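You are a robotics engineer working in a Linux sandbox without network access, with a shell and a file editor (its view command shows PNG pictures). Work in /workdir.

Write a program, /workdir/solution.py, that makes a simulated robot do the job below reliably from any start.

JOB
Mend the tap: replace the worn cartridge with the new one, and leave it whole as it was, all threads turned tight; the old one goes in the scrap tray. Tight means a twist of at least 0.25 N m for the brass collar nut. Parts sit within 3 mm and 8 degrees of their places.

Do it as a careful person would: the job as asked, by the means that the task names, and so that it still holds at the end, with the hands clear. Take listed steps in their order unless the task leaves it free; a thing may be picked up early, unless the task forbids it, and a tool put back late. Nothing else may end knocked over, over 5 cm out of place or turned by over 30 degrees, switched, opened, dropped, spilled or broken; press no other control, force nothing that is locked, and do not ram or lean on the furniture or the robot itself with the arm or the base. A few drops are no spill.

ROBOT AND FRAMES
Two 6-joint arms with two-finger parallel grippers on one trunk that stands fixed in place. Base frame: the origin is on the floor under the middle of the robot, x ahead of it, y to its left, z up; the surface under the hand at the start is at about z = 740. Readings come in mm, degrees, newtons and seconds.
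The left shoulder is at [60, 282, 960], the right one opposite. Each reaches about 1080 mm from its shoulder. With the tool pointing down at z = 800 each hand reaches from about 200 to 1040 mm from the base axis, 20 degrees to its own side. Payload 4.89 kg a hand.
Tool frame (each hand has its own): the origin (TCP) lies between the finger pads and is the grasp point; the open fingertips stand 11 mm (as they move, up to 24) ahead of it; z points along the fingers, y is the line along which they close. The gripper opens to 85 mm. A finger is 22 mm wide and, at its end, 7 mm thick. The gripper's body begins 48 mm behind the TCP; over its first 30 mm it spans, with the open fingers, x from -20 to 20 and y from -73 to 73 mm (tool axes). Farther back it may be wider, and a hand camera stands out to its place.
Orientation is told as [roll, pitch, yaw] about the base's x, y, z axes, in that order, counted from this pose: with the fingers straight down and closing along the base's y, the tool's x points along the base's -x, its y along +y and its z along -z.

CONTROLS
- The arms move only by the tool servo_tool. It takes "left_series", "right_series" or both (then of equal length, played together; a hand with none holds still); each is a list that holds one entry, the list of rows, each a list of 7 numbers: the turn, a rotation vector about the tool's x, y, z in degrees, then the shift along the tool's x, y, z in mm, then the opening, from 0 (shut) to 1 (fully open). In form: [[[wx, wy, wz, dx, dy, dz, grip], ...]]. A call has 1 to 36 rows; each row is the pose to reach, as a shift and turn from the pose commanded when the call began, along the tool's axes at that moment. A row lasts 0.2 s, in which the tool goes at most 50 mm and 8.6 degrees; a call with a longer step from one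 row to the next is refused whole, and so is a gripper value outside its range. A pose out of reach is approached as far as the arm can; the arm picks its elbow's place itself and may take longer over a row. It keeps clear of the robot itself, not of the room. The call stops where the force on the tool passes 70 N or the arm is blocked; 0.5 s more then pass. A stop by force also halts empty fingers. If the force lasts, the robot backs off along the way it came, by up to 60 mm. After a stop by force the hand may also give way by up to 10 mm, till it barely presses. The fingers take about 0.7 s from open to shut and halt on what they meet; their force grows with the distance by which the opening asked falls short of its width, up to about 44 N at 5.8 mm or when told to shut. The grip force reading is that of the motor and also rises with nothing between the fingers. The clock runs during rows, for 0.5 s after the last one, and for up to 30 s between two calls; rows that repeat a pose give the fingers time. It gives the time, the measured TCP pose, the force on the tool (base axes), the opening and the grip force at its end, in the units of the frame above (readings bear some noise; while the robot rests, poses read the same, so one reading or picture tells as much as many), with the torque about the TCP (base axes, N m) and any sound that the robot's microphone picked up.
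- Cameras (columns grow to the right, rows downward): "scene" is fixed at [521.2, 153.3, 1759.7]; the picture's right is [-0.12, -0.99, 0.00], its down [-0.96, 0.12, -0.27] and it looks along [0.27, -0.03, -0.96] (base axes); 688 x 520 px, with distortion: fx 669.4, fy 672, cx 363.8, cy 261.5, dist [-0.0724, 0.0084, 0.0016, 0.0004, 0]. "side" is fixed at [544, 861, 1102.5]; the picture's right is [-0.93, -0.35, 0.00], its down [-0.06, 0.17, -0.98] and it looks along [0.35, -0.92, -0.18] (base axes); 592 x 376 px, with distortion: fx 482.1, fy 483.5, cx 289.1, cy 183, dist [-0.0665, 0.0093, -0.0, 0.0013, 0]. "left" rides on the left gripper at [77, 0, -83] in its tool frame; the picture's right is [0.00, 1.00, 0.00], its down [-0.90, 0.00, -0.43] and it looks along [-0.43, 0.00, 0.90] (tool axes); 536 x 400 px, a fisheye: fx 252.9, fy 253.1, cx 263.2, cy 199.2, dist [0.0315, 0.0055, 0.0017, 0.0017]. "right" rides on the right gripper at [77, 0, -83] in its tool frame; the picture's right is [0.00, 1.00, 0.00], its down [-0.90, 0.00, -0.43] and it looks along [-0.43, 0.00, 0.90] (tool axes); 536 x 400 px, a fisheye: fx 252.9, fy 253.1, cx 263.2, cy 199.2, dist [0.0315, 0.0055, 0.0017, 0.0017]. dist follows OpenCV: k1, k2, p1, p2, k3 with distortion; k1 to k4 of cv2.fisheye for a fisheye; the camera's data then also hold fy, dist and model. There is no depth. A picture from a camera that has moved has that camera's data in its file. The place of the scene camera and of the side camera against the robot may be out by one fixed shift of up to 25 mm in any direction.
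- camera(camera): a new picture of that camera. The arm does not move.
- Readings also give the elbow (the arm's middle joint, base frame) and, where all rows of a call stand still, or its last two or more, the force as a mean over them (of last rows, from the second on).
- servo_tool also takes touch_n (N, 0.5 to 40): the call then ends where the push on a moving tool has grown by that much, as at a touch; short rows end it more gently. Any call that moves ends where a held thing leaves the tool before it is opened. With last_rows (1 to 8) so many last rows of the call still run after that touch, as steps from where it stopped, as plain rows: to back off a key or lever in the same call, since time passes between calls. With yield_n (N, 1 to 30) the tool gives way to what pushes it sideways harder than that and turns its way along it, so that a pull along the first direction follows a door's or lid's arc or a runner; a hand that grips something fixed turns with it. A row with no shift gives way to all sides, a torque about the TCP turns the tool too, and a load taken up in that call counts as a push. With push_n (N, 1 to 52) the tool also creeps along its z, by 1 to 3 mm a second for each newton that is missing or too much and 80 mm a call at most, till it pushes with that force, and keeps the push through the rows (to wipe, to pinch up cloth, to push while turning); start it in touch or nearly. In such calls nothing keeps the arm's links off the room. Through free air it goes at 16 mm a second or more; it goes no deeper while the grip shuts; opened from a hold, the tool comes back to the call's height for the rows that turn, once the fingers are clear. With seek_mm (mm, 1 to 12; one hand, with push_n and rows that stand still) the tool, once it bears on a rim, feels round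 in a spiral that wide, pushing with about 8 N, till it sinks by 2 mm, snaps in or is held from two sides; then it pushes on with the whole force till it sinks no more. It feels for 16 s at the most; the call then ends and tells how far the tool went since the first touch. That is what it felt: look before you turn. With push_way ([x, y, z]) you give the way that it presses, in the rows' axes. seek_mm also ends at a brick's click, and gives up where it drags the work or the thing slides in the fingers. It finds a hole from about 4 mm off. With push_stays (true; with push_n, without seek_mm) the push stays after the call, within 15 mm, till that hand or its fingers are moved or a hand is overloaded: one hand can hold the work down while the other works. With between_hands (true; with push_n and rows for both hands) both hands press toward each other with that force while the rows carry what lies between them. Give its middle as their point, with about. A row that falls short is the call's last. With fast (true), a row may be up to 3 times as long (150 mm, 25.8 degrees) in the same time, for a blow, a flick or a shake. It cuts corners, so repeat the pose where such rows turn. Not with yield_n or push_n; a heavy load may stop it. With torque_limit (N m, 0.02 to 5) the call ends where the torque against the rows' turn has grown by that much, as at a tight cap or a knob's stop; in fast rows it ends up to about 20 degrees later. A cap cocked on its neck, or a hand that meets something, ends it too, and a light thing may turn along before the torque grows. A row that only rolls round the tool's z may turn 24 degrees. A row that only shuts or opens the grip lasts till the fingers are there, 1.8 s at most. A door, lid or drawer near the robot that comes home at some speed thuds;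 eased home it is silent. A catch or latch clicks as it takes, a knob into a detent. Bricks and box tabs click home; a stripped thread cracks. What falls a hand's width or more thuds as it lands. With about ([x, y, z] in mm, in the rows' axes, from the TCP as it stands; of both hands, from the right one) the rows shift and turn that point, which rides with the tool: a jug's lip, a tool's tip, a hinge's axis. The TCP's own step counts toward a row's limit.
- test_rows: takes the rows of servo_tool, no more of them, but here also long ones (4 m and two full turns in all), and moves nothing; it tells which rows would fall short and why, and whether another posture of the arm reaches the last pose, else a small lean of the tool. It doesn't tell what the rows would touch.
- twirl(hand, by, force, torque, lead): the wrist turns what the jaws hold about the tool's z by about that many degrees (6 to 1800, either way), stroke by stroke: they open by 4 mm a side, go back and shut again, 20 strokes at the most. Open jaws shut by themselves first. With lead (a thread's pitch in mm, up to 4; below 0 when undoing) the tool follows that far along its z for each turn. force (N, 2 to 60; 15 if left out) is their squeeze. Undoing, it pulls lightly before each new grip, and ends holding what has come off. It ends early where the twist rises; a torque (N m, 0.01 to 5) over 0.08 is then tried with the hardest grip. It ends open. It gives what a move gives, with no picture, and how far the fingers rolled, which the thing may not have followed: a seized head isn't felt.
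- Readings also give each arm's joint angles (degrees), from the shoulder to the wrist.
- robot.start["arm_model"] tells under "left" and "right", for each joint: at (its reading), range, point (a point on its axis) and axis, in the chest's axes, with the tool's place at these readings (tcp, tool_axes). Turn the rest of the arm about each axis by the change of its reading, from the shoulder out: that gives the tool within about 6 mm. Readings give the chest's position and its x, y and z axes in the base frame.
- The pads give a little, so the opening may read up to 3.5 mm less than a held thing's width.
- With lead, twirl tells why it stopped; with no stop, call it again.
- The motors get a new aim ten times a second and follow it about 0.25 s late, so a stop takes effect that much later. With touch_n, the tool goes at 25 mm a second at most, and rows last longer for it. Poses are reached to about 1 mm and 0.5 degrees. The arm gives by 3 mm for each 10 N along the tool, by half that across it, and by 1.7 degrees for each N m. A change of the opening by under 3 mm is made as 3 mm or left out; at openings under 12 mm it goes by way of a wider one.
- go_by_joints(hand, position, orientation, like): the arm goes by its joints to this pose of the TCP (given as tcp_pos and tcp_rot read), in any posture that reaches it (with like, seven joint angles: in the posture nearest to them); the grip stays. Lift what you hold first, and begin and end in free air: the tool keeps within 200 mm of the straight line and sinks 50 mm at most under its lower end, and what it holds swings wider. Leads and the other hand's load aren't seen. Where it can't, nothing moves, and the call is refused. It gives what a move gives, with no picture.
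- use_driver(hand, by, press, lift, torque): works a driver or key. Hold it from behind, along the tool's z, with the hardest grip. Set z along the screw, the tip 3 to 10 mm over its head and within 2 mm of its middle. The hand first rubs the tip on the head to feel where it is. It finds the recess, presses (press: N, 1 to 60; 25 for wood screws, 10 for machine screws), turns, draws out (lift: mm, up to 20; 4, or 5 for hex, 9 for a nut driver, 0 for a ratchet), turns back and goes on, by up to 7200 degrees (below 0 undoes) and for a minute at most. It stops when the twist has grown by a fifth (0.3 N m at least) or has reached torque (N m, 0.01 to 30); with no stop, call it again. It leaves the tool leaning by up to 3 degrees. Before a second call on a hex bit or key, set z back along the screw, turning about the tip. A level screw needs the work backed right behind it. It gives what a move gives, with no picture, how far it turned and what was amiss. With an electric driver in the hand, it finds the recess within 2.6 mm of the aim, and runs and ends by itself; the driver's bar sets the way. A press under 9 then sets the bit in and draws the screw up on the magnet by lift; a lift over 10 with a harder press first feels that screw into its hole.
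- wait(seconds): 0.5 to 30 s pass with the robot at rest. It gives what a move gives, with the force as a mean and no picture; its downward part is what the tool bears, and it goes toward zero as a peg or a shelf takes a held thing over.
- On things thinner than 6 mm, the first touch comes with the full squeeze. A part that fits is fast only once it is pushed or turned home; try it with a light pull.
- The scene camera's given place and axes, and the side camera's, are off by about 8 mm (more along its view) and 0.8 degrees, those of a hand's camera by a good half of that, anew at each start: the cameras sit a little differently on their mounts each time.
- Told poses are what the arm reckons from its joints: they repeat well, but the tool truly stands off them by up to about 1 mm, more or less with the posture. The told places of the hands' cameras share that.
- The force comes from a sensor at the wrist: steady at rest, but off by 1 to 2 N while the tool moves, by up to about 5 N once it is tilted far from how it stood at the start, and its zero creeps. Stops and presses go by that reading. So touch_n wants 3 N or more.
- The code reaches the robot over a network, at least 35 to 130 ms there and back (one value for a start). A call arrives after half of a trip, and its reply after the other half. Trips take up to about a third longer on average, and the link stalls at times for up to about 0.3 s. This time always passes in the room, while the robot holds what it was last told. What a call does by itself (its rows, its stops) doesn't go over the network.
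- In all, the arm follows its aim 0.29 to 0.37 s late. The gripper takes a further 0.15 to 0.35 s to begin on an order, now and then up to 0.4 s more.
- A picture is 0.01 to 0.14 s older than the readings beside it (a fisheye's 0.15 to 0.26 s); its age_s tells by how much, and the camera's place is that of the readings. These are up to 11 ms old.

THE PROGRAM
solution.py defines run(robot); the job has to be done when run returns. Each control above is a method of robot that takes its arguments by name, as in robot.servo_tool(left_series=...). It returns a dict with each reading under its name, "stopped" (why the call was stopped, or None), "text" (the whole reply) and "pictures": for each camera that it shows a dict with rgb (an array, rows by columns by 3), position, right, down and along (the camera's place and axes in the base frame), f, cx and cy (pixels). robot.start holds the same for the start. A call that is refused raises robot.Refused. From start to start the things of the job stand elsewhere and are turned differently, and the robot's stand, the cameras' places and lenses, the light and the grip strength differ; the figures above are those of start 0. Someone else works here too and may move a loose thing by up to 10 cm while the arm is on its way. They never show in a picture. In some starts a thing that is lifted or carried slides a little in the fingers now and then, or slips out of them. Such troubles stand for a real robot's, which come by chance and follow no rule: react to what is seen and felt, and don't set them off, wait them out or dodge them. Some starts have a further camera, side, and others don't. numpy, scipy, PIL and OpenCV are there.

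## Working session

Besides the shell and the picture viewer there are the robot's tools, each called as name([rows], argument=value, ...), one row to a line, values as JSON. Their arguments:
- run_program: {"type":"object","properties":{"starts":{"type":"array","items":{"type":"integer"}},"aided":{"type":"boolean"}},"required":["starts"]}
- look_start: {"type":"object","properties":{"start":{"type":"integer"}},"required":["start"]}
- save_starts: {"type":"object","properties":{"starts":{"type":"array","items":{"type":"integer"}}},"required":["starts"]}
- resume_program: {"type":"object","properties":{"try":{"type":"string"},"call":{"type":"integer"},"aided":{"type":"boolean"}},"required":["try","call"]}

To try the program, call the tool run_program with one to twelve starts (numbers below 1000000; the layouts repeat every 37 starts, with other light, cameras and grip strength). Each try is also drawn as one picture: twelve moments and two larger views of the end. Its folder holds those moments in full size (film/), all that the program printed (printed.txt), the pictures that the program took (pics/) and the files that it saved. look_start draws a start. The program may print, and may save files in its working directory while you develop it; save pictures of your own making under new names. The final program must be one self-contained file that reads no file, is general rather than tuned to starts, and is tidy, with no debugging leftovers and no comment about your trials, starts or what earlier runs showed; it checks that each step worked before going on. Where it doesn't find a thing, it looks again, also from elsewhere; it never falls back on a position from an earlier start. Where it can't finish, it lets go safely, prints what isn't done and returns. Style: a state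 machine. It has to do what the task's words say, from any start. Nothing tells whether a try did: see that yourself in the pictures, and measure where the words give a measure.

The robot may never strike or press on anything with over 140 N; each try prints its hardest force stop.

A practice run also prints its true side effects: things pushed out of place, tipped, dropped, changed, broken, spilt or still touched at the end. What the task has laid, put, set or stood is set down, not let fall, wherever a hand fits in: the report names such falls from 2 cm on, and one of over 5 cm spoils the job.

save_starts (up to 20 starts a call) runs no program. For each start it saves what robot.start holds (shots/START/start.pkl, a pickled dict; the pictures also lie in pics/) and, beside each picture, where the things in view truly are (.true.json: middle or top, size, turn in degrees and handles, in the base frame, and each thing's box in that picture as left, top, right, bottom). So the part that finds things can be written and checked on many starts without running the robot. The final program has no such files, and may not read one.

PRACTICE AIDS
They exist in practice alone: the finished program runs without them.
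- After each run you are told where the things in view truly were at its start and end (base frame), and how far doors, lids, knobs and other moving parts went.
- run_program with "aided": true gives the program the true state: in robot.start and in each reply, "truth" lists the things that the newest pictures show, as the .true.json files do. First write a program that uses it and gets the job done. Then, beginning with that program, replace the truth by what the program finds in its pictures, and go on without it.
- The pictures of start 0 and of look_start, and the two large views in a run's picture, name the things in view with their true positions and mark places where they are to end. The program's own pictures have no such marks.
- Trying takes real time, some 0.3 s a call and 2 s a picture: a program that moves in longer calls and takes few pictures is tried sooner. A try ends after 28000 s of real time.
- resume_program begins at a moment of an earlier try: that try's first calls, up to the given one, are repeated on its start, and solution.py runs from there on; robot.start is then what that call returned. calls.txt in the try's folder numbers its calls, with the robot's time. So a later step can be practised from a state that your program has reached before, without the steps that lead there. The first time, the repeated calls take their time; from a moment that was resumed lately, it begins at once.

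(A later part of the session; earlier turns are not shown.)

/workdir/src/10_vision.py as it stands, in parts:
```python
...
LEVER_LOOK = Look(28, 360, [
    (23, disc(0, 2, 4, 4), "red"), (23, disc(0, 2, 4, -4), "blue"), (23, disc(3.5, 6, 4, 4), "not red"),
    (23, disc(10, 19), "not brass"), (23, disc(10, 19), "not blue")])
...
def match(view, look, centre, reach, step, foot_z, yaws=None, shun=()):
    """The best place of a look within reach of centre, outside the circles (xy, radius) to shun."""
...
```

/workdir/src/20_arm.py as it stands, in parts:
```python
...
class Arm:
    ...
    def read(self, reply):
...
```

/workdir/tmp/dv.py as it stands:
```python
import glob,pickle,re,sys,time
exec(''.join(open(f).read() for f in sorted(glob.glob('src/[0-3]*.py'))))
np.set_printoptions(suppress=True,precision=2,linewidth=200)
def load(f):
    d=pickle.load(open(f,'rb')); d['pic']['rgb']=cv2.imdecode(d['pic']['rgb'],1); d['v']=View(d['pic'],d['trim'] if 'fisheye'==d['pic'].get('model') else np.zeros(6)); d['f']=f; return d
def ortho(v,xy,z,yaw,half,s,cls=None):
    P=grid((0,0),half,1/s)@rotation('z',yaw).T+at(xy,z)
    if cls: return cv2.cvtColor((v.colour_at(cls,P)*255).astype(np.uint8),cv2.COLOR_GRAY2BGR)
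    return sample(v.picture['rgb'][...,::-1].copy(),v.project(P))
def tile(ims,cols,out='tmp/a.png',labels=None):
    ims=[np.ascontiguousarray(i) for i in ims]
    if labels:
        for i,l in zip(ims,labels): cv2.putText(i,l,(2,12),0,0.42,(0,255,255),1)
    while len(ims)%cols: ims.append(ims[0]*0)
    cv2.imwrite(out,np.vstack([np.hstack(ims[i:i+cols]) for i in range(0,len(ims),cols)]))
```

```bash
        def cost(choice):
            part.twist, part.lean, margin = choice
            arm.opening = part.lie.width + margin
            pose = self.unwound(part.grip_pose(part.xy, part.yaw))
            hand = hand_points(arm.opening) @ tool_axes(pose).T
            way_in = np.vstack([hand + drawn_back(pose, back)[:3] for back in (0, 12, 24, 40, 70)])
            room = min(min(thing.distance(way_in), thing.distance(arm.wrist(pose)) - 70) for thing in obstacles)
            wound = max(abs(pose[5] - arm.azimuth(part.xy)),
                        abs(wrap(self.tap.yaw + part.twist - self.fitter.azimuth(self.tap.xy))))
            return (20 * max(0, 10 - room) + 200 * max(0, 3 - room) + 200 * max(0, -arm.spare_reach(pose))
                    + 2 * max(0, wound - 125) + 200 * max(0, wound - 162)
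                    + abs(wrap(part.twist)) / 4 + (150 + abs(part.lean)) * bool(part.lean) - margin)

        cost(min(itertools.product(part.lie.twists, (0, -20, 20, -35, 35, -50), (22, 12)), key=cost))
        return self.unwound(part.grip_pose(part.xy, part.yaw))

    # ------------------------------------------------------------------------ handling

    def feel_foot(self):
        """Touch the top of the part on the tap with the fingertips; gives the height of its foot."""
        arm, part = self.arm, self.part
        above = part.upright.height + FINGERTIP
        arm.travel(pose_at(self.tap.xy, TRAVEL_Z + 10 * (part is self.new), self.tap.yaw))
        arm.settle()
        arm.open_to(part.feeler)
        return arm.feel_down(BENCH_Z + part.seat + above - 6) - above

    def straddle(self, foot_z):
        """Bring the open fingers from the top of the part on the tap down to either side of it."""
        arm, lie = self.arm, self.part.upright
        arm.rise(3)
        arm.open_to(lie.width + 20)
        arm.feel_down(foot_z + lie.hold, 8.0, 5.0)

    def unscrew(self):
        """Turn the gripped nut back under a light pull until it comes away; tells whether it did."""
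        arm, z, width = self.arm, self.arm.aim[2], self.nut.upright.width
        middle = arm.azimuth(self.tap.xy)
        for _ in range(8):
            z += NUT_PITCH * (middle + STROKE / 2 - arm.aim[5]) / 360
            arm.move(pose_at(self.tap.xy, z + 2, middle + STROKE / 2), turn=20.0, torque_limit=2.5)
            if arm.move(at_height(arm.aim, z + 10), 2.0, touch_n=12):
                return True
            arm.open_to(width + 12)
            arm.move(pose_at(self.tap.xy, z, middle - STROKE / 2), turn=20.0)
            if not arm.grip(width):
                break
        return False

    def approach(self, pose, gap):
        """Come down from the travel height, at the last along the fingers, to that far short of a pose."""
        arm = self.arm
        entry = arm.nearest(drawn_back(pose, 70))
        arm.travel(at_height(entry, TRAVEL_Z))
        arm.settle()
        arm.go(steps(arm.aim, entry, 5.0), touch_n=10)
        arm.go(steps(entry, arm.nearest(drawn_back(pose, gap)), 5.0), touch_n=10)

    def lift_out(self):
        """Lift the gripped part a little, drawing it out from under the spout or away from the tap first."""
        arm, part = self.arm, self.part
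        body, _, spout = self.obstacles()[:3]
        spine = part.xy + np.linspace(*part.lie.spine, 9)[:, None] * heading(part.yaw)
        shifts = [distance * heading(yaw) for distance in range(0, 150, 5) for yaw in range(0, 360, 15)]
        shift = next(shift for shift in shifts
                     if min(body.beside(spine + shift).min(), spout.beside(spine + shift).min()) > part.radius + 5)
        if shift.any():
            arm.move(arm.aim + np.r_[shift, 2, np.zeros(3)], 5.0, touch_n=15)
        arm.rise(15, 5.0)

    def carry(self, goal):
        """Take the held part over a pose, no higher than it has to go over the tap and the things on the bench."""
        arm, part = self.arm, self.part
        low = BENCH_Z + 85 + part.lie.hold + abs(part.lean)

        def raised(pose):
            clear = length(pose[:2] - self.tap.xy) - part.extent - 55
            return arm.nearest(at_height(pose, min(max(TRAVEL_Z - clear, low), TRAVEL_Z)))

        start, end = raised(arm.aim), raised(goal)
        arm.go(steps(arm.aim, start, 20.0) + [start] + [raised(pose) for pose in steps(start, end, 20.0)])

    def set_down(self, pose):
        """Lower the held part until it rests, and let go if that is at about this pose; tells whether it was."""
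        arm, part = self.arm, self.part
        if not arm.move(arm.nearest(at_height(pose, pose[2] + 21)), 5.0, touch_n=6):
            return False
        arm.feel_down(pose[2] - 10, 4.0)
        arm.open_to(part.lie.width + 20)
        part.place = Place.BENCH
        arm.move(arm.nearest(drawn_back(arm.aim, 35)))
        return True

    # ------------------------------------------------------------------------ finding

    def look_over_bench(self):
        for arm in self.arms:
            arm.park()
        return View(self.robot.camera(camera="scene")["pictures"]["scene"])

    def find_tray(self):
        """Look at the tray, past what the hand holds; if it has gone, look over the whole bench for it."""
        arm = self.arm
        for _ in range(3):
            aside = heading(arm.azimuth(self.tray.xy) + 90) * (110 if arm.held_width else 0)
            view = arm.look_down_at(self.tray.xy + aside)
            seen = match(view, TRAY_LOOK, self.tray.xy, 160, 3, BENCH_Z)
            if seen.score > 0.5:
                self.tray = seen
                return view
            scene = self.look_over_bench()
            scene.position = self.scene.position
            self.tray = match(scene, TRAY_LOOK, self.tap.xy, 700, 6, BENCH_Z)
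        raise Stuck("the scrap tray is not to be found")

    def in_tray(self, view, colour):
        """The share of the tray's floor that shows a colour."""
        floor = grid((0, 0), 60, 2)[8:-8] @ rotation("z", self.tray.yaw).T + at(self.tray.xy, BENCH_Z + 20)
        return view.colour_at(colour, floor).mean()

    def likely_places(self):
        """Where to look for the part: where it was, where the bench has changed, and round the tap."""
        yield self.part.xy
        scene = self.look_over_bench()
        scene.position = self.scene.position
        places = grid(self.tap.xy, 700, 3, BENCH_Z + 15)
        covered = (self.scene.colour_at("bench", places) > 0.6) & (scene.colour_at("bench", places) < 0.4)
        count, labels = cv2.connectedComponents((cv2.blur(covered.astype(np.float32), (9, 9)) > 0.25).astype(np.uint8))
        blobs = [places[labels == label].mean(axis=0)[:2] for label in range(1, count)]
        unknown = [xy for xy in blobs if all(length(xy - known) > 40 for known, _ in self.known_places())]
        yield from sorted(unknown, key=lambda xy: length(xy - self.part.xy))[:6]
        yield from (self.tap.xy + 110 * heading(self.tap.yaw + yaw) for yaw in (-140, -50, 50, 140))
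        yield self.tray.xy

    def known_places(self):
        others = [part for part in self.parts if part.place in (Place.BENCH, Place.TRAY) and part is not self.part]
        return [(self.tap.xy, 40)] + [(part.xy, 20) for part in others]

    def look_for_part(self, xy):
        """The best sighting of the part about a place, with the way it lies and the view that shows it."""
        for _ in range(3):
            arm = self.use(self.picker(xy))
            far = arm.spare_reach(pose_at(xy, TRAVEL_Z)) < CAMERA_ARM
            view = arm.look_down_at(xy, arm.azimuth(xy) + 130 * far)
            seen, lie = max(((spot(view, lie.look, xy, 140, BENCH_Z, self.known_places()), lie)
                             for lie in self.part.lies), key=lambda found: found[0].score)
            if seen.score < 0.45 or length(seen.xy - xy) < 20:
                break
            xy = seen.xy
        return seen, lie, view

    def measure(self, view, seen):
        """Sharpen the place and yaw of the upright part, and judge whether they can be trusted."""
        part = self.part
        traced = trace_upright(view, part.edges, seen, BENCH_Z)
        part.xy, trust = traced.xy, 1.0
        if part is self.lever:
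            part.yaw = traced.yaw
        if part is self.new:
            lug = lug_sighting(view, part.xy)
            part.yaw, trust = lug.yaw, lug.score
        beside_plate = np.max(abs(turned(part.xy - self.tap.xy, -self.tap.yaw)) - [55, 70]) > part.radius - 3
        part.true = beside_plate and trust > 0.6 or self.choices > 8

    def trim_camera(self):
        """Trim the camera of the helping arm on the part, seen from three sides."""
        arm, part = self.arm, self.part
        views = [arm.look_down_at(part.xy, arm.azimuth(part.xy) + turn) for turn in (-110, 110, 0)]
        marks = [at(spot(view, part.lie.look, part.xy, 30, BENCH_Z).xy, BENCH_Z + part.lie.height / 2) for view in views]
        arm.trim, part.xy, _ = fit_trim(views, marks)


def run(robot):
    Repair(robot).run()
E
python3 - <<'E'
import re
s=open('/workdir/src/00_head.py').read().replace('import math\n','import itertools\nimport math\n'); open('/workdir/src/00_head.py','w').write(s)
s=open('/workdir/src/25_parts.py').read()
s=s.replace('''    topple: int = 0 ''','''    spine: tuple = (0, 0)   # from and to which x it stretches, less its radius
    topple: int = 0 ''')
s=s.replace('''    extent: float           # radius of the room that it takes
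''','''    radius: float
''')
s=s.replace('''    def grip_pose(self''','''    @property
    def extent(self):
        return self.radius + max(map(abs, self.lie.spine))

    def spine(self):
        return self.xy + np.linspace(*self.lie.spine, 7)[:, None] * heading(self.yaw)

    def grip_pose(self''')
s=s.replace('(0, -20, 20, 160, 180, 200))','(0, -20, 20, 160, 180, 200), spine=(-65, 0))').replace('(9, 60, 19)))]','(9, 60, 19)), (-38, 27))]').replace('ACROSS, topple=side)','ACROSS, spine=(0, 65), topple=side)')
s=s.replace('Lie(WORN_LYING_LOOK, 38, 36, 28, ACROSS)','Lie(WORN_LYING_LOOK, 38, 36, 28, ACROSS, spine=(0, 34))').replace('((-2, 17.5, 16),))','((-2, 17.5, 16),), (0, 34))')
s=s.replace('extent=85','radius=22').replace('extent=27','radius=27').replace('extent=17','radius=17').replace('extent=24','radius=24').replace('extent=30','radius=20')
open('/workdir/src/25_parts.py','w').write(s)
s=open('/workdir/src/30_job.py').read()
a=s.index('        for part in self.parts:\n            if part.place is Place.BENCH and part is not self.part:'); b=s.index('    def bare_spot')
s=s[:a]+'''        return found + [Obstacle(*part.spine()[[0, -1]], part.radius, part.lie.height + 5)
                        for part in self.parts if part.place is Place.BENCH and part is not self.part]

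'''+s[b:]
s=s.replace('''            cos, sin = heading(lean)
            pose = drawn_back(pose_at(xy, BENCH_Z + 4 + 17.5 * sin, yaw''','''            pose = drawn_back(pose_at(xy, BENCH_Z + 4 + 17.5 * heading(lean)[1], yaw''')
open('/workdir/src/30_job.py','w').write(s)
s=open('/workdir/src/90_dev.py').read()
s=s.replace("('play', 'move', 'move_to_height',","('play', 'move', 'follow', 'go', '<listcomp>', '<genexpr>',")
s=s.replace("for _n in ('match', 'trace_upright',","for _n in ('match', 'spot', 'trace_upright',")
s=s.replace("r = f(*a, **k); L('     ', name, [n for","r = f(*a, **k)\n        if sys._getframe(1).f_code.co_name == 'spot': return r\n        L('     ', name, [n for")
s=s.replace("('feel_foot', 'choose_grip', 'bare_spot', 'held_pose')","('feel_foot', 'plan_grip', 'bare_spot', 'in_tray')").replace('DEV_PICS = True','DEV_PICS = False')
s=s.replace("if name in ('take_off', 'pick_up') else '')","if name in ('take_off', 'find') else '')").replace("print(_DEV['state'][-600:]); ","L('STATES', _DEV['state']); ")
open('/workdir/src/90_dev.py','w').write(s)
E
./build.sh && cat > tmp/t_reach.py <<'E'
exec(open('tmp/dv.py').read())
class R: start=pickle.load(open('shots/0/start.pkl','rb'))
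a=Arm(R,'left')
def old(xy,z,lean=0.):
    cos,sin=heading(lean); rise=z+242*cos-100*sin-a.pivot[2]
    return math.hypot(math.sqrt(814**2-rise**2)+100*cos+242*sin,134)-length(xy-a.pivot[:2])
for xy,z,l in (([900,200],926,0),([900,200],780,0),([900,0],830,20),([600,200],926,0)):
    xy=np.array(xy,float); print(old(xy,z,l),a.spare_reach(pose_at(xy,z,a.azimuth(xy),l)))
print(a.wrist(a.pose)-[0,0,960], np.round(R.start['arm_model']['left']['point'][4:]))
E
python3 tmp/t_reach.py; sed -i "s/LEVER_SIDE_LOOKS\[0\]/LEVER_SIDE_LOOKS[-1]/" tmp/tl.py; python3 tmp/t_scene.py | tail -40 | cut -c1-150
```

```text
1298 solution.py
28.638270349385152 28.974150006214472
53.02785057523408 53.633043464523894
58.13049197918758 59.741203241969515
313.8913304585735 319.43088215843636
[[482.08 286.08 451.5 ]
 [382.08 286.04 451.32]
 [382.02 420.04 451.32]] [[382. 413. 452.]
 [382. 286. 452.]
 [482. 286. 352.]]
 0 | tap d=[  5 -24] dy=0 0.91/0.78 | tray d=[ -4 -39] dy=-2 0.94/0.70 | new d=[ -8 -27] dy=0 0.84/0.59 4.8s
 1 | tap d=[-12   0] dy=0 0.89/0.80 | tray d=[-14  -4] dy=2 0.96/0.57 | new d=[-16  -5] dy=0 0.78/0.63 4.9s
 2 | tap d=[  4 -16] dy=-4 0.93/0.80 | tray d=[  0 -18] dy=-2 0.99/0.57 | new d=[ -3 -14] dy=0 0.84/0.59 4.8s
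 3 | tap d=[  4 -12] dy=1 0.91/0.70 | tray d=[  5 -13] dy=0 0.99/0.58 | new d=[  2 -14] dy=0 0.82/0.61 4.7s
 4 | tap d=[8 7] dy=0 0.92/0.79 | tray d=[3 4] dy=1 0.98/0.57 | new d=[2 6] dy=0 0.79/0.53 5.0s
 5 | tap d=[15 41] dy=2 0.94/0.69 | tray d=[14 33] dy=3 0.96/0.61 | new d=[11 32] dy=0 0.88/0.62 4.9s
 6 | tap d=[20 17] dy=-4 0.92/0.79 | tray d=[16 21] dy=-1 0.98/0.62 | new d=[12 22] dy=0 0.82/0.64 4.7s
 7 | tap d=[-5  0] dy=-0 0.94/0.70 | tray d=[-7 -6] dy=1 1.00/0.53 | new d=[-8 -4] dy=0 0.77/0.56 4.9s
 8 | tap d=[12 -5] dy=4 0.89/0.70 | tray d=[ 23 -27] dy=85 0.90/0.63 | new d=[  9 -12] dy=0 0.86/0.64 4.9s
 9 | tap d=[ 4 -1] dy=1 0.91/0.80 | tray d=[-4 -4] dy=-2 0.96/0.55 | new d=[-4 -4] dy=0 0.81/0.62 4.5s
10 | tap d=[-1 18] dy=0 0.93/0.71 | tray d=[-1 11] dy=-2 0.83/0.49 | new d=[-8 11] dy=0 0.74/0.57 4.7s
11 | tap d=[ 4 21] dy=2 0.91/0.79 | tray d=[-2 14] dy=0 0.99/0.57 | new d=[-3 18] dy=0 0.85/0.61 4.9s
12 | tap d=[-1  3] dy=2 0.91/0.69 | tray d=[-4 -4] dy=2 0.93/0.54 | new d=[-6  2] dy=0 0.66/0.58 4.5s
13 | tap d=[ 27 -13] dy=2 0.90/0.79 | tray d=[ 18 -25] dy=-3 0.88/0.61 | new d=[ 16 -16] dy=0 0.82/0.60 4.7s
14 | tap d=[ 13 -23] dy=-1 0.92/0.87 | tray d=[ 13 -23] dy=2 0.99/0.65 | new d=[ 11 -20] dy=0 0.83/0.59 4.7s
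15 | tap d=[15  1] dy=2 0.91/0.78 | tray d=[11 -2] dy=2 0.98/0.56 | new d=[10 -4] dy=0 0.87/0.58 4.6s
16 | tap d=[8 1] dy=0 0.89/0.73 | tray d=[ 4 -8] dy=-1 1.00/0.56 | new d=[ 4 -8] dy=0 0.85/0.61 4.6s
17 | tap d=[-9  8] dy=-2 0.90/0.71 | tray d=[-7  7] dy=0 0.98/0.59 | new d=[-10   8] dy=0 0.66/0.61 5.1s
18 | tap d=[ -2 -26] dy=2 0.93/0.82 | tray d=[  0 -26] dy=3 0.96/0.66 | new d=[ -4 -28] dy=0 0.82/0.61 4.8s
19 | tap d=[28 15] dy=1 0.88/0.65 | tray d=[25 10] dy=0 0.96/0.64 | new d=[14 10] dy=0 0.77/0.57 4.7s
20 | tap d=[7 2] dy=-2 0.93/0.68 | tray d=[1 0] dy=-1 0.83/0.50 | new d=[6 6] dy=0 0.85/0.60 4.9s
21 | tap d=[15  7] dy=0 0.91/0.70 | tray d=[12  2] dy=2 0.98/0.54 | new d=[6 4] dy=0 0.85/0.61 4.9s
22 | tap d=[21  4] dy=2 0.94/0.79 | tray d=[20  4] dy=3 0.98/0.59 | new d=[16  6] dy=0 0.83/0.61 4.8s
23 | tap d=[14 -7] dy=-2 0.90/0.84 | tray d=[21 -4] dy=1 0.98/0.55 | new d=[14 -4] dy=0 0.83/0.60 4.8s
24 | tap d=[-6  5] dy=0 0.91/0.78 | tray d=[-8  1] dy=-2 0.98/0.55 | new d=[-10   1] dy=0 0.78/0.62 4.8s
25 | tap d=[ 6 -7] dy=4 0.92/0.67 | tray d=[-1 -9] dy=-3 0.93/0.55 | new d=[ -1 -10] dy=0 0.75/0.58 4.9s
26 | tap d=[  9 -10] dy=-4 0.94/0.89 | tray d=[ 1 -6] dy=-3 0.95/0.54 | new d=[ 3 -6] dy=0 0.76/0.58 4.7s
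27 | tap d=[12 -5] dy=2 0.92/0.80 | tray d=[ 18 -13] dy=2 0.97/0.59 | new d=[  2 -11] dy=0 0.86/0.62 4.7s
28 | tap d=[15 11] dy=-2 0.92/0.69 | tray d=[15 11] dy=-4 0.97/0.57 | new d=[12  9] dy=0 0.83/0.63 4.9s
29 | tap d=[16  0] dy=174 0.90/0.72 | tray d=[ 6 -2] dy=0 0.97/0.57 | new d=[10  0] dy=0 0.84/0.62 4.8s
30 | tap d=[ 18 -18] dy=-4 0.89/0.78 | tray d=[ 14 -16] dy=0 0.97/0.64 | new d=[  8 -12] dy=0 0.77/0.50 4.4s
31 | tap d=[-17   4] dy=4 0.90/0.81 | tray d=[-15   7] dy=-2 0.97/0.57 | new d=[-22   4] dy=0 0.85/0.62 4.9s
32 | tap d=[ 2 10] dy=-1 0.89/0.71 | tray d=[ 0 10] dy=2 0.99/0.58 | new d=[ 2 10] dy=0 0.77/0.62 4.8s
33 | tap d=[  5 -17] dy=4 0.92/0.82 | tray d=[  5 -15] dy=0 0.99/0.55 | new d=[  0 -20] dy=0 0.70/0.56 4.6s
34 | tap d=[7 8] dy=-3 0.94/0.81 | tray d=[-2 17] dy=-2 0.99/0.60 | new d=[-6 12] dy=0 0.87/0.60 4.9s
35 | tap d=[ 7 19] dy=-0 0.91/0.76 | tray d=[ 3 18] dy=-3 0.97/0.59 | new d=[-2 18] dy=0 0.83/0.60 4.9s
36 | tap d=[-5 -6] dy=0 0.95/0.81 | tray d=[-3 -4] dy=-0 0.98/0.55 | new d=[613 166] dy=0 0.58/0.58 4.7s
```

```bash
cd /workdir && (python3 tmp/tl.py lever dome ring new worn > tmp/tl.out 2>&1 &) ; echo started
```

```text
started
```

run_program(starts=[0,26,6,3,18,29,31,34,7,36,11,23], aided=true)

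```text
start 0: the program ran to its end; ended at 1419 s after 642 calls; force stops 0; side effects: none; picture: runs/016_start0/film.png
truly, at the start (base frame, mm): new cartridge middle [776.0, 62.0, 775.0], turned 113.0 degrees; chrome dome cover middle [840.0, 199.0, 844.0], turned -83.0 degrees; chrome tap lever middle [808.0, 195.0, 875.0], turned -83.0 degrees; scrap tray inside top [860.0, -129.0, 744.0], turned -95.0 degrees
truly, at the end (base frame, mm): new cartridge middle [839.0, 198.0, 841.0], turned -84.0 degrees; red stop ring middle [840.0, 199.0, 849.0], turned -83.0 degrees; brass collar nut middle [840.0, 199.0, 837.0], turned 27.0 degrees; chrome dome cover middle [780.0, 374.0, 756.0], turned -101.0 degrees; chrome tap lever middle [633.0, 135.0, 754.0], turned -83.0 degrees; worn cartridge middle [846.0, -121.0, 779.0], turned -125.0 degrees; scrap tray inside top [860.0, -129.0, 744.0], turned -95.0 degrees
The left arm met something on its way.
The left arm met something on its way.
The dome cover slipped out of the fingers.
The left arm met something on its way.
The left arm met something on its way.
The left arm met something on its way.
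The left arm met something on its way.
The left arm met something on its way.
The left arm met something on its way.
The left arm met something on its way.
The left arm met something on its way.
Cannot go on: the dome cover will not go on the tap.
Not done: dome cover to be put on the tap.
Not done: lever to be put on the tap.
real 1350

start 26: the program ran to its end; ended at 773 s after 344 calls; force stops 0; side effects: none; picture: runs/016_start26/film.png
truly, at the start (base frame, mm): new cartridge middle [822.0, -119.0, 775.0], turned 12.0 degrees; chrome dome cover middle [756.0, 10.0, 844.0], turned -94.0 degrees; chrome tap lever middle [725.0, 12.0, 875.0], turned -94.0 degrees; scrap tray inside top [525.0, -42.0, 744.0], turned -132.0 degrees; scrap tray middle [525.0, -42.0, 751.0], turned -132.0 degrees
truly, at the end (base frame, mm): new cartridge middle [755.0, 9.0, 841.0], turned -95.0 degrees; chrome dome cover middle [756.0, 10.0, 844.0], turned -94.0 degrees; chrome tap lever middle [725.0, 13.0, 875.0], turned -95.0 degrees; worn cartridge middle [522.0, -43.0, 779.0], turned -134.0 degrees; scrap tray inside top [525.0, -42.0, 744.0], turned -132.0 degrees
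The collar nut slipped out of the fingers.
The worn cartridge slipped out of the fingers.
The tap is mended.
real 692

start 6: the program ran to its end; ended at 623 s after 264 calls; force stops 0; side effects: none; picture: runs/016_start6/film.png
truly, at the start (base frame, mm): new cartridge middle [615.0, 88.0, 775.0], turned 50.0 degrees; chrome dome cover middle [745.0, 48.0, 844.0], turned -94.0 degrees; chrome tap lever middle [713.0, 50.0, 875.0], turned -94.0 degrees; scrap tray inside top [786.0, -129.0, 744.0], turned -89.0 degrees; scrap tray middle [786.0, -129.0, 751.0], turned -89.0 degrees
truly, at the end (base frame, mm): new cartridge middle [744.0, 48.0, 841.0], turned -94.0 degrees; chrome dome cover middle [745.0, 48.0, 844.0], turned -95.0 degrees; chrome tap lever middle [713.0, 50.0, 875.0], turned -94.0 degrees; worn cartridge middle [787.0, -129.0, 779.0], turned -127.0 degrees; scrap tray inside top [786.0, -129.0, 744.0], turned -89.0 degrees
The tap is mended.
real 566

start 3: the program ran to its end; ended at 603 s after 263 calls; force stops 0; side effects: none; picture: runs/016_start3/film.png
truly, at the start (base frame, mm): new cartridge middle [531.0, 27.0, 775.0], turned -154.0 degrees; chrome dome cover middle [731.0, 117.0, 844.0], turned -91.0 degrees; chrome tap lever middle [699.0, 117.0, 875.0], turned -91.0 degrees; scrap tray inside top [755.0, -215.0, 744.0], turned -98.0 degrees; scrap tray middle [755.0, -215.0, 751.0], turned -98.0 degrees
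truly, at the end (base frame, mm): new cartridge middle [730.0, 116.0, 841.0], turned -92.0 degrees; chrome dome cover middle [731.0, 117.0, 844.0], turned -92.0 degrees; chrome tap lever middle [699.0, 117.0, 875.0], turned -91.0 degrees; worn cartridge middle [743.0, -205.0, 779.0], turned -131.0 degrees; scrap tray inside top [755.0, -215.0, 744.0], turned -98.0 degrees
The tap is mended.
real 552

start 18: the program ran to its end; ended at 736 s after 325 calls; force stops 0; side effects: none; picture: runs/016_start18/film.png
truly, at the start (base frame, mm): new cartridge middle [801.0, 133.0, 775.0], turned -148.0 degrees; chrome dome cover middle [862.0, 276.0, 844.0], turned -84.0 degrees; chrome tap lever middle [831.0, 273.0, 875.0], turned -84.0 degrees; scrap tray inside top [958.0, -52.0, 744.0], turned -63.0 degrees
truly, at the end (base frame, mm): new cartridge middle [861.0, 276.0, 841.0], turned -85.0 degrees; chrome dome cover middle [862.0, 276.0, 844.0], turned -84.0 degrees; chrome tap lever middle [831.0, 273.0, 875.0], turned -85.0 degrees; worn cartridge middle [939.0, -58.0, 779.0], turned -67.0 degrees; scrap tray inside top [958.0, -52.0, 744.0], turned -63.0 degrees
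The tap is mended.
real 692

start 29: the program ran to its end; ended at 605 s after 263 calls; force stops 0; side effects: none; picture: runs/016_start29/film.png
truly, at the start (base frame, mm): new cartridge middle [737.0, 122.0, 775.0], turned 147.0 degrees; chrome dome cover middle [889.0, 100.0, 844.0], turned -92.0 degrees; chrome tap lever middle [857.0, 102.0, 875.0], turned -92.0 degrees; scrap tray inside top [814.0, -112.0, 744.0], turned -75.0 degrees
truly, at the end (base frame, mm): new cartridge middle [888.0, 100.0, 841.0], turned -92.0 degrees; chrome dome cover middle [889.0, 100.0, 844.0], turned -92.0 degrees; chrome tap lever middle [858.0, 102.0, 875.0], turned -92.0 degrees; worn cartridge middle [803.0, -105.0, 779.0], turned -126.0 degrees; scrap tray inside top [814.0, -112.0, 744.0], turned -75.0 degrees
The tap is mended.
real 562

start 31: the program ran to its end; ended at 681 s after 296 calls; force stops 0; side effects: none; picture: runs/016_start31/film.png
truly, at the start (base frame, mm): new cartridge middle [720.0, 121.0, 775.0], turned 97.0 degrees; chrome dome cover middle [837.0, 116.0, 844.0], turned -102.0 degrees; chrome tap lever middle [806.0, 123.0, 875.0], turned -102.0 degrees; scrap tray inside top [763.0, -127.0, 744.0], turned 54.0 degrees; scrap tray middle [763.0, -127.0, 751.0], turned 54.0 degrees
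truly, at the end (base frame, mm): new cartridge middle [836.0, 116.0, 841.0], turned -104.0 degrees; chrome dome cover middle [837.0, 116.0, 844.0], turned -101.0 degrees; chrome tap lever middle [806.0, 123.0, 875.0], turned -102.0 degrees; worn cartridge middle [763.0, -129.0, 779.0], turned -128.0 degrees; scrap tray inside top [763.0, -127.0, 744.0], turned 54.0 degrees
The tap is mended.
real 622

start 34: the program ran to its end; ended at 669 s after 273 calls; force stops 0; side effects: none; picture: runs/016_start34/film.png
truly, at the start (base frame, mm): new cartridge middle [766.0, -232.0, 775.0], turned 123.0 degrees; chrome dome cover middle [748.0, -73.0, 844.0], turned -102.0 degrees; chrome tap lever middle [717.0, -67.0, 875.0], turned -102.0 degrees; scrap tray inside top [642.0, -359.0, 744.0], turned -73.0 degrees; scrap tray middle [642.0, -359.0, 751.0], turned -73.0 degrees
truly, at the end (base frame, mm): new cartridge middle [747.0, -73.0, 841.0], turned -102.0 degrees; chrome dome cover middle [748.0, -73.0, 844.0], turned -102.0 degrees; chrome tap lever middle [717.0, -67.0, 875.0], turned -102.0 degrees; worn cartridge middle [644.0, -360.0, 779.0], turned -84.0 degrees; scrap tray inside top [642.0, -359.0, 744.0], turned -73.0 degrees; scrap tray middle [642.0, -359.0, 751.0], turned -73.0 degrees
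The tap is mended.
real 617

start 7: the program ran to its end; ended at 705 s after 299 calls; force stops 0; side effects: none; picture: runs/016_start7/film.png
truly, at the start (base frame, mm): new cartridge middle [865.0, -118.0, 775.0], turned -168.0 degrees; chrome dome cover middle [830.0, 110.0, 844.0], turned -97.0 degrees; chrome tap lever middle [799.0, 114.0, 875.0], turned -97.0 degrees; scrap tray inside top [713.0, -222.0, 744.0], turned -106.0 degrees; scrap tray middle [713.0, -222.0, 751.0], turned -106.0 degrees
truly, at the end (base frame, mm): new cartridge middle [829.0, 110.0, 841.0], turned -98.0 degrees; chrome dome cover middle [830.0, 110.0, 844.0], turned -98.0 degrees; chrome tap lever middle [799.0, 114.0, 875.0], turned -98.0 degrees; worn cartridge middle [702.0, -211.0, 779.0], turned -134.0 degrees; scrap tray inside top [713.0, -222.0, 744.0], turned -106.0 degrees
The tap is mended.
real 625

start 36: the program ran to its end; ended at 733 s after 320 calls; force stops 0; side effects: none; picture: runs/016_start36/film.png
truly, at the start (base frame, mm): new cartridge middle [632.0, -31.0, 775.0], turned 52.0 degrees; chrome dome cover middle [860.0, 71.0, 844.0], turned -98.0 degrees; chrome tap lever middle [829.0, 75.0, 875.0], turned -98.0 degrees; scrap tray inside top [871.0, -284.0, 744.0], turned -97.0 degrees
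truly, at the end (base frame, mm): new cartridge middle [859.0, 70.0, 841.0], turned -98.0 degrees; chrome dome cover middle [860.0, 71.0, 844.0], turned -98.0 degrees; chrome tap lever middle [829.0, 75.0, 875.0], turned -98.0 degrees; worn cartridge middle [868.0, -286.0, 779.0], turned -80.0 degrees; scrap tray inside top [871.0, -284.0, 744.0], turned -97.0 degrees
The tap is mended.
real 680

start 11: the program ran to its end; ended at 195 s after 122 calls; force stops 0; side effects: none; picture: runs/016_start11/film.png
truly, at the start (base frame, mm): new cartridge middle [933.0, 195.0, 775.0], turned -25.0 degrees; chrome dome cover middle [836.0, 224.0, 844.0], turned -84.0 degrees; chrome tap lever middle [805.0, 220.0, 875.0], turned -84.0 degrees; scrap tray inside top [852.0, -20.0, 744.0], turned -150.0 degrees
truly, at the end (base frame, mm): new cartridge middle [933.0, 195.0, 775.0], turned -25.0 degrees; chrome dome cover middle [836.0, 224.0, 844.0], turned -84.0 degrees; chrome tap lever middle [805.0, 220.0, 875.0], turned -84.0 degrees; scrap tray inside top [852.0, -20.0, 744.0], turned -150.0 degrees
Cannot go on: the tap is not to be found.
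Not done: lever to be put on the bench.
Not done: dome cover to be put on the bench.
Not done: stop ring to be put on the bench.
Not done: collar nut to be put on the bench.
Not done: worn cartridge to be put in the scrap tray.
Not done: new cartridge to be put on the tap.
Not done: collar nut to be put on the tap.
Not done: stop ring to be put on the tap.
Not done: dome cover to be put on the tap.
Not done: lever to be put on the tap.
real 154

start 23: the program ran to its end; ended at 624 s after 263 calls; force stops 0; side effects: none; picture: runs/016_start23/film.png
truly, at the start (base frame, mm): new cartridge middle [828.0, 214.0, 775.0], turned -63.0 degrees; chrome dome cover middle [826.0, 337.0, 844.0], turned -80.0 degrees; chrome tap lever middle [795.0, 331.0, 875.0], turned -80.0 degrees; scrap tray inside top [967.0, 64.0, 744.0], turned -106.0 degrees
truly, at the end (base frame, mm): new cartridge middle [825.0, 336.0, 841.0], turned -81.0 degrees; chrome dome cover middle [826.0, 337.0, 844.0], turned -80.0 degrees; chrome tap lever middle [795.0, 332.0, 875.0], turned -81.0 degrees; worn cartridge middle [954.0, 68.0, 779.0], turned -111.0 degrees; scrap tray inside top [967.0, 64.0, 744.0], turned -106.0 degrees
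The tap is mended.
real 572
```

```bash
cd /workdir && ./lg 016_start11 "== GAUGE" 16; echo; grep -n "approach" runs/016_start0/log.txt | grep "stopped" | cut -c1-250 | head -4; W=200 ./lg 016_start0 "== RECOVER" 26; grep -v "as side2" tmp/tl.out | cut -c1-170
```

```text
== GAUGE lever
 match ['TAP_LOOK'] (xy=([837.5, 215. ]), yaw=(5.0), score=0.89)
 match ['LEVER_LOOK'] (xy=([834. , 219.2]), yaw=(5.0), score=0.78)
 match ['LEVER_LOOK'] (xy=([834. , 219.2]), yaw=(5.0), score=0.79)
 match ['LEVER_LOOK'] (xy=([835.5, 218.7]), yaw=(5.0), score=0.99)
 match ['LEVER_LOOK'] (xy=([830.5, 229.7]), yaw=(5.0), score=0.43)
 match ['LEVER_LOOK'] (xy=([842.5, 220.7]), yaw=(5.0), score=0.94)
 match ['LEVER_LOOK'] (xy=([831. , 218.2]), yaw=(5.0), score=0.83)
 trace_upright ['DOT_EDGES'] (xy=([834.19, 218.7 ]), yaw=(6.15), score=1.0)
 trace_upright ['DOT_EDGES'] (xy=([835.47, 218.22]), yaw=(6.60), score=0.84)
 trace_upright ['DOT_EDGES'] (xy=([830.8 , 229.44]), yaw=(6.33), score=0.65)
 trace_upright ['DOT_EDGES'] (xy=([842.32, 220.37]), yaw=(7.07), score=0.92)
 trace_upright ['DOT_EDGES'] (xy=([831.13, 217.9 ]), yaw=(7.41), score=0.96)
 fit_trim [] (([ 5.73, 2.2 , -5.94, -0.66, 0.02, 0.12]), ([840.08, 224.62]), (0.17))
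 TAP (xy=([840., 240.]), yaw=(5.0), score=0.91)
== SURVEY lever

== RECOVER dome cover
308 t710 l open_to<grip [780. 373.6 803.9] [0.2 0.2 6.9] F [1 0 0] Tz 0.03 w 0.0 | part x-11.1 y33.0 h63.9 yaw-16 tilt0 foot740 
309 t712 l open_to<recover [780. 373.6 803.9] [0.2 0.2 6.9] F [1 0 0] Tz 0.03 w 73.9 | part x-11.1 y33.0 h63.9 yaw-16 tilt0 foot740 
313 t718 l open_to<feel_foot [839.4 199. 925.6] [0.1 0.2 6.9] F [1 0 0] Tz 0.01 w 29.9 | part x-49.1 y213.4 h185.6 yaw-16 tilt0 foot740 
314 t723 l feel_down<feel_foot {'touch_n': 5.0} [839.9 198.9 876.5] [0.1 0.2 6.9] F [ 1 -1 0] Tz 0.03 w 29.9 | part x-49.6 y213.6 h136.5 yaw-16 tilt0 foot740 
 feel_foot 821.9
== FIND dome cover
 spot ['DOME_LOOK'] (xy=([766. , 405.6]), yaw=(0.0), score=0.72)
 spot ['DOME_FLIPPED_LOOK'] (xy=([765. , 409.6]), yaw=(0.0), score=0.59)
 spot ['DOME_EDGE_LOOK'] (xy=([764.4, 407. ]), yaw=(129.0), score=0.70)
 spot ['DOME_LOOK'] (xy=([766. , 405.6]), yaw=(0.0), score=0.74)
 spot ['DOME_FLIPPED_LOOK'] (xy=([766. , 405.6]), yaw=(0.0), score=0.55)
 spot ['DOME_EDGE_LOOK'] (xy=([765.8, 404.6]), yaw=(136.5), score=0.72)
 trace_upright ['DOME_EDGES'] (xy=([765.37, 406.09]), yaw=(-45.84), score=0.72)
 plan_grip [765.37 406.09 764. 0. 0. 6.74]
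324 t738 l approach<pick_up {'touch_n': 10} [765.4 406.3 834.4] [-0.1 -0.1 6.9] F [1 0 0] Tz 0.02 w 76.3 | part x-0.6 y-1.2 h94.4 yaw-16 tilt0 foot740 
325 t740 l approach<pick_up {'touch_n': 10} [765.3 406.3 804.9] [-0.1 -0.1 6.9] F [1 0 0] Tz 0.02 w 76.3 | part x-0.5 y-1.3 h64.9 yaw-16 tilt0 foot740 
326 t743 l pick_up {'touch_n': 5} [765.7 406.3 764.2] [-0.1 -0.1 6.9] F [1 0 0] Tz 0.01 w 76.3 | part x-0.9 y-1.2 h24.2 yaw-16 tilt0 foot740 
327 t745 l open_to<grip [765.8 406.3 764.3] [-0.1 -0.1 6.9] F [1 0 0] Tz 0.01 w 53.9 | part x-0.8 y-0.2 h24.3 yaw-17 tilt0 foot740 
328 t746 l rise<lift_out [765.6 406.3 778.6] [-0.1 -0.1 6.9] F [ 1 0 -1] Tz 0.0 w 53.9 | part x-0.6 y-0.2 h23.6 yaw-17 tilt0 foot755 
== FIT dome cover
329 t750 l carry<fit [840.2 199.4 926.1] [-0.1 -0.1 6.9] F [ 1 0 -1] Tz 0.0 w 53.9 | part x-1.2 y-0.3 h24.1 yaw-17 tilt0 foot902 
331 t752 l fit [840.2 199.5 926. ] [-0.1 -0.1 6.9] F [ 1 0 -1] Tz 0.0 w 53.9 | part x-1.3 y-0.4 h24.0 yaw-17 tilt0 foot902 
332 t759 l feel_down<fit {'touch_n': 6.0} [839.8 199.4 853.6] [-0.1 -0.1 6.9] F [1 0 0] Tz 0.02 w 53.9 | part x-0.8 y-0.3 h24.6 yaw-17 tilt0 foot829 TOUCH 
333 t762 l press<fit {'push_n': 48.0} [842.6 199.7 826.8] [-0.1 -1.3 6.7] F [-5 9 49] Tz 0.1 w 53.6 | part x-2.7 y-0.4 h-1.2 yaw-18 tilt0 foot828 {'heard': 'snap'}
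334 t765 l open_to<fit [843. 199.6 828.1] [-0.1 -1.3 6.6] F [1 0 0] Tz 0.01 w 74.5 | part x-3.0 y-0.3 h-0.9 yaw-18 tilt0 foot829 {'heard': 'pop'}
lever true up as up 13 min (0.89, '014:5') med 0.97 max (0.99, '014:14')
lever true up as flip 13 min (0.43, '014:34') med 0.48 max (0.5, '013:3')
lever true up as side 13 min (0.57, '014:31') med 0.61 max (0.67, '014:14')
lever true side as up 2 min (0.0, '015:11') med 0.0 max (0.0, '015:9')
lever true side as flip 2 min (0.35, '015:9') med 0.37 max (0.37, '015:11')
lever true side as side 2 min (0.54, '015:9') med 0.6 max (0.6, '015:11')
lever true flip as up 7 min (0.0, '015:13') med 0.0 max (0.0, '015:4')
lever true flip as flip 7 min (0.61, '015:2') med 0.76 max (0.79, '015:4')
lever true flip as side 7 min (0.49, '015:17') med 0.58 max (0.62, '015:13')
lever   false up [(0.0, '015:9', (0, -209)), (0.0, '015:8', (-48, -131)), (0.0, '015:4', (-256, 23))]
lever   false flip [(0.5, '014:36', (-1, 60)), (0.49, '014:31', (-2, 60)), (0.46, '015:8', (9, 40))]
lever   false side [(0.6, '014:14', (-375, 198)), (0.56, '015:9', (91, -14)), (0.56, '015:2', (104, -77))]
lever   false side2 [(0.57, '014:14', (-77, 248)), (0.56, '015:2', (101, -147)), (0.56, '015:15', (39, -8))]
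dome true up as up 18 min (0.7, '015:2') med 0.74 max (0.76, '014:7')
dome true up as flip 18 min (0.52, '013:3') med 0.58 max (0.64, '013:12')
dome true up as side 18 min (0.65, '014:31') med 0.7 max (0.74, '015:8')
dome true flip as up 2 min (0.53, '015:17') med 0.56 max (0.56, '015:11')
dome true flip as flip 2 min (0.79, '015:17') med 0.83 max (0.83, '015:11')
dome true flip as side 2 min (0.72, '015:11') med 0.72 max (0.72, '015:17')
dome   false up [(0.51, '013:3', (192, 132)), (0.46, '013:0', (-173, -30)), (0.45, '013:0', (-173, -30))]
dome   false flip [(0.4, '015:8', (-66, -46)), (0.39, '015:17', (-133, -92)), (0.37, '013:1', (-161, -52))]
dome   false side [(0.73, '014:34', (-78, 288)), (0.69, '015:8', (-178, -40)), (0.69, '014:6', (-135, 29))]
ring true up as up 12 min (0.58, '013:12') med 0.91 max (0.92, '014:5')
ring true up as side 12 min (0.65, '013:12') med 0.73 max (0.75, '015:17')
ring true flip as up 3 min (0.82, '015:11') med 0.9 max (0.91, '015:13')
ring true flip as side 3 min (0.75, '015:13') med 0.75 max (0.78, '015:11')
ring   false up [(0.49, '014:14', (-137, -109)), (0.45, '013:3', (5, -276)), (0.45, '013:12', (-135, -247))]
ring   false side [(0.78, '013:12', (-153, -299)), (0.64, '013:3', (-15, -257)), (0.63, '014:14', (-226, -90))]
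new true up as up 28 min (0.67, '015:16') med 0.8 max (0.88, '014:34')
new true up as side 28 min (0.29, '015:8') med 0.42 max (0.64, '014:31')
new true side as up 1 min (0.67, '013:0') med 0.67 max (0.67, '013:0')
new true side as side 1 min (0.99, '013:0') med 0.99 max (0.99, '013:0')
new   false up [(0.43, '014:5', (42, -7)), (0.36, '016:11', (-22, -87)), (0.19, '014:31', (-163, -112))]
new   false side [(0.53, '016:11', (-67, -12)), (0.31, '014:5', (39, 9)), (0.23, '014:6', (-81, 160))]
worn true up as up 8 min (0.68, '013:1') med 0.76 max (0.85, '014:14')
worn true up as side 8 min (0.31, '014:36') med 0.34 max (0.42, '014:5')
worn true side as up 3 min (0.57, '015:13') med 0.59 max (0.63, '015:8')
worn true side as side 3 min (0.7, '015:8') med 0.71 max (0.72, '015:11')
worn   false up [(0.77, '014:18', (-168, -239)), (0.49, '015:11', (96, -36)), (0.47, '015:13', (-1, -164))]
worn   false side [(0.59, '015:11', (4, 38)), (0.58, '013:1', (-93, 21)), (0.54, '014:14', (-94, 20))]
```

```bash
cd /workdir && cat > tmp/gl.py <<'E'
exec(open('tmp/dv.py').read())
R=[]
for f in sorted(glob.glob('runs/01[456]_*/0[01]*_lever.pkl')):
    if int(f.split('/')[2][:3])>20: continue
    d=load(f)
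    if d['pic'].get('model')!='fisheye' or not d['tr']: continue
    s=match(d['v'],LEVER_LOOK,d['tr'][0],18,0.7,861,[d['tr'][2]]); R.append((s.score,f,ortho(d['v'],s.xy,884,s.yaw,26,3),ortho(d['v'],s.xy,884,s.yaw,26,3,'red')//2+ortho(d['v'],s.xy,884,s.yaw,26,3,'blue')*np.array([1,0,0],np.uint8)))
R.sort(key=lambda r:r[0]); print(len(R),[round(r[0],2) for r in R[:24]])
tile([r[2] for r in R[:8]]+[r[3] for r in R[:8]],8,labels=[r[1][5:20] for r in R[:8]])
E
python3 tmp/gl.py; grep -n "TOUCH" runs/016_start0/log.txt | grep "approach\|carry\|travel" | cut -c1-220 | head -5;  grep -h "press<" runs/016_*/log.txt | sed 's/  */ /g' | awk '{print}' | grep -o "press<[a-z_]*\|F \[[^]]*\]\| h[-0-9.]*\|tilt[0-9]*\|foot[0-9]*\|'heard.*" | tr '\n' ' ' | sed 's/press/\npress/g' | sort | uniq | head -40 | paste - -
```

```text
174 [0.22, 0.38, 0.39, 0.43, 0.44, 0.44, 0.48, 0.48, 0.49, 0.5, 0.54, 0.55, 0.57, 0.58, 0.58, 0.58, 0.61, 0.61, 0.61, 0.62, 0.63, 0.64, 0.64, 0.66]
	press<check_seat F [-10 0 52]  h53.8 tilt0 foot828 'heard': 'snap'} 
press<check_seat F [-10 2 51]  h53.0 tilt0 foot828 'heard': 'snap'} 	press<check_seat F [-11 1 52]  h54.2 tilt0 foot828 'heard': 'snap'} 
press<check_seat F [-11 2 49]  h54.1 tilt0 foot828 'heard': 'snap'} 	press<check_seat F [-11 2 53]  h53.6 tilt0 foot828 'heard': 'snap'} 
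press<check_seat F [-11 2 53]  h53.7 tilt0 foot828 'heard': 'snap'} 	press<check_seat F [-11 3 53]  h53.9 tilt0 foot828 'heard': 'snap'} 
press<check_seat F [-12 2 53]  h53.7 tilt0 foot828 'heard': 'snap'} 	press<check_seat F [-12 3 53]  h53.7 tilt0 foot828 'heard': 'snap'} 
press<check_seat F [-12 4 54]  h54.2 tilt0 foot828 'heard': 'snap'} 	press<fit F [-10 -1 46]  h16.8 tilt0 foot861 'heard': 'snap'} 
press<fit F [-10 -1 47]  h58.0 tilt0 foot806 	press<fit F [-10 4 48]  h57.5 tilt0 foot806 
press<fit F [-2 13 50]  h-0.9 tilt0 foot828 'heard': 'snap'} 	press<fit F [-2 4 44]  h-1.0 tilt0 foot828 'heard': 'snap'} 
press<fit F [-4 1 49]  h-1.1 tilt0 foot828 'heard': 'snap'} 	press<fit F [-4 12 48]  h-1.1 tilt0 foot828 'heard': 'snap'} 
press<fit F [-4 4 47]  h-0.7 tilt0 foot828 'heard': 'snap'} 	press<fit F [-4 5 47]  h16.6 tilt0 foot861 'heard': 'snap'} 
press<fit F [-4 5 48]  h-0.6 tilt0 foot828 'heard': 'snap'} 	press<fit F [-5 -1 47]  h-1.2 tilt0 foot828 'heard': 'snap'} 
press<fit F [-5 -1 47]  h57.6 tilt0 foot806 	press<fit F [-5 -4 45]  h-1.0 tilt0 foot828 'heard': 'snap'} 
press<fit F [-5 2 48]  h-0.7 tilt0 foot828 'heard': 'snap'} 	press<fit F [-5 3 49]  h-0.5 tilt0 foot828 'heard': 'snap'} 
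press<fit F [-5 4 47]  h57.8 tilt0 foot806 	press<fit F [-5 9 49]  h-1.2 tilt0 foot828 'heard': 'snap'} 
press<fit F [-6 1 47]  h-0.9 tilt0 foot828 'heard': 'snap'} 	press<fit F [-6 3 46]  h58.0 tilt0 foot806 
press<fit F [-6 4 48]  h-0.1 tilt0 foot828 'heard': 'snap'} 	press<fit F [-6 4 48]  h17.0 tilt0 foot861 'heard': 'snap'} 
press<fit F [-7 -3 49]  h-1.0 tilt0 foot828 'heard': 'snap'} 	press<fit F [-7 2 47]  h17.2 tilt0 foot861 'heard': 'snap'} 
press<fit F [-7 3 46]  h16.7 tilt0 foot861 'heard': 'snap'} 	press<fit F [-7 3 47]  h-0.6 tilt0 foot828 'heard': 'snap'} 
press<fit F [-7 4 47]  h17.2 tilt0 foot861 'heard': 'snap'} 	press<fit F [-7 4 48]  h58.4 tilt0 foot806 
press<fit F [-7 5 49]  h58.0 tilt0 foot806 	press<fit F [-8 -3 45]  h17.0 tilt0 foot861 'heard': 'snap'} 
```

View /workdir/tmp/a.png

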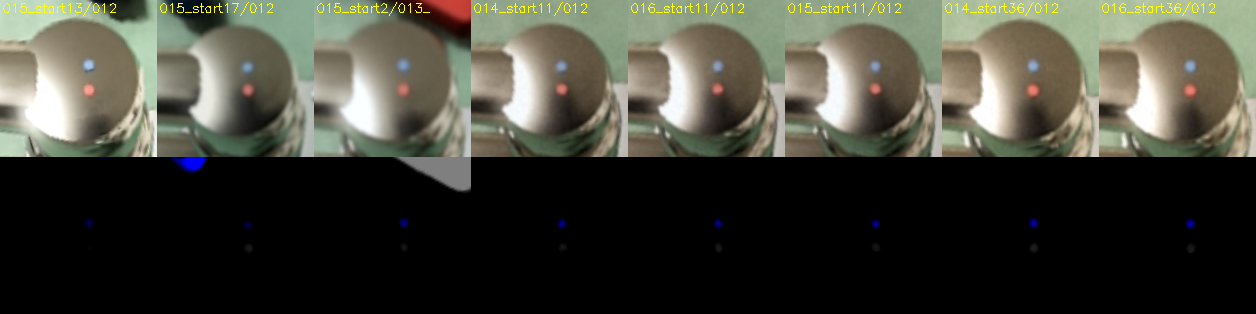

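```bash
cd /workdir && grep -h "stopped" runs/016_*/log.txt | grep -v TOUCH | sed 's/.*stopped/stopped/; s/[0-9]\+/N/g' | cut -c1-170 | sort | uniq -c; grep -B3 -A3 -m2 "stopped in row [0-9]* (left hand): [^Tt]\|blocked\|reach" runs/016_start0/log.txt | cut -c1-290
```

```text
     13 stopped in row N (left hand): the held thing left the tool 
```

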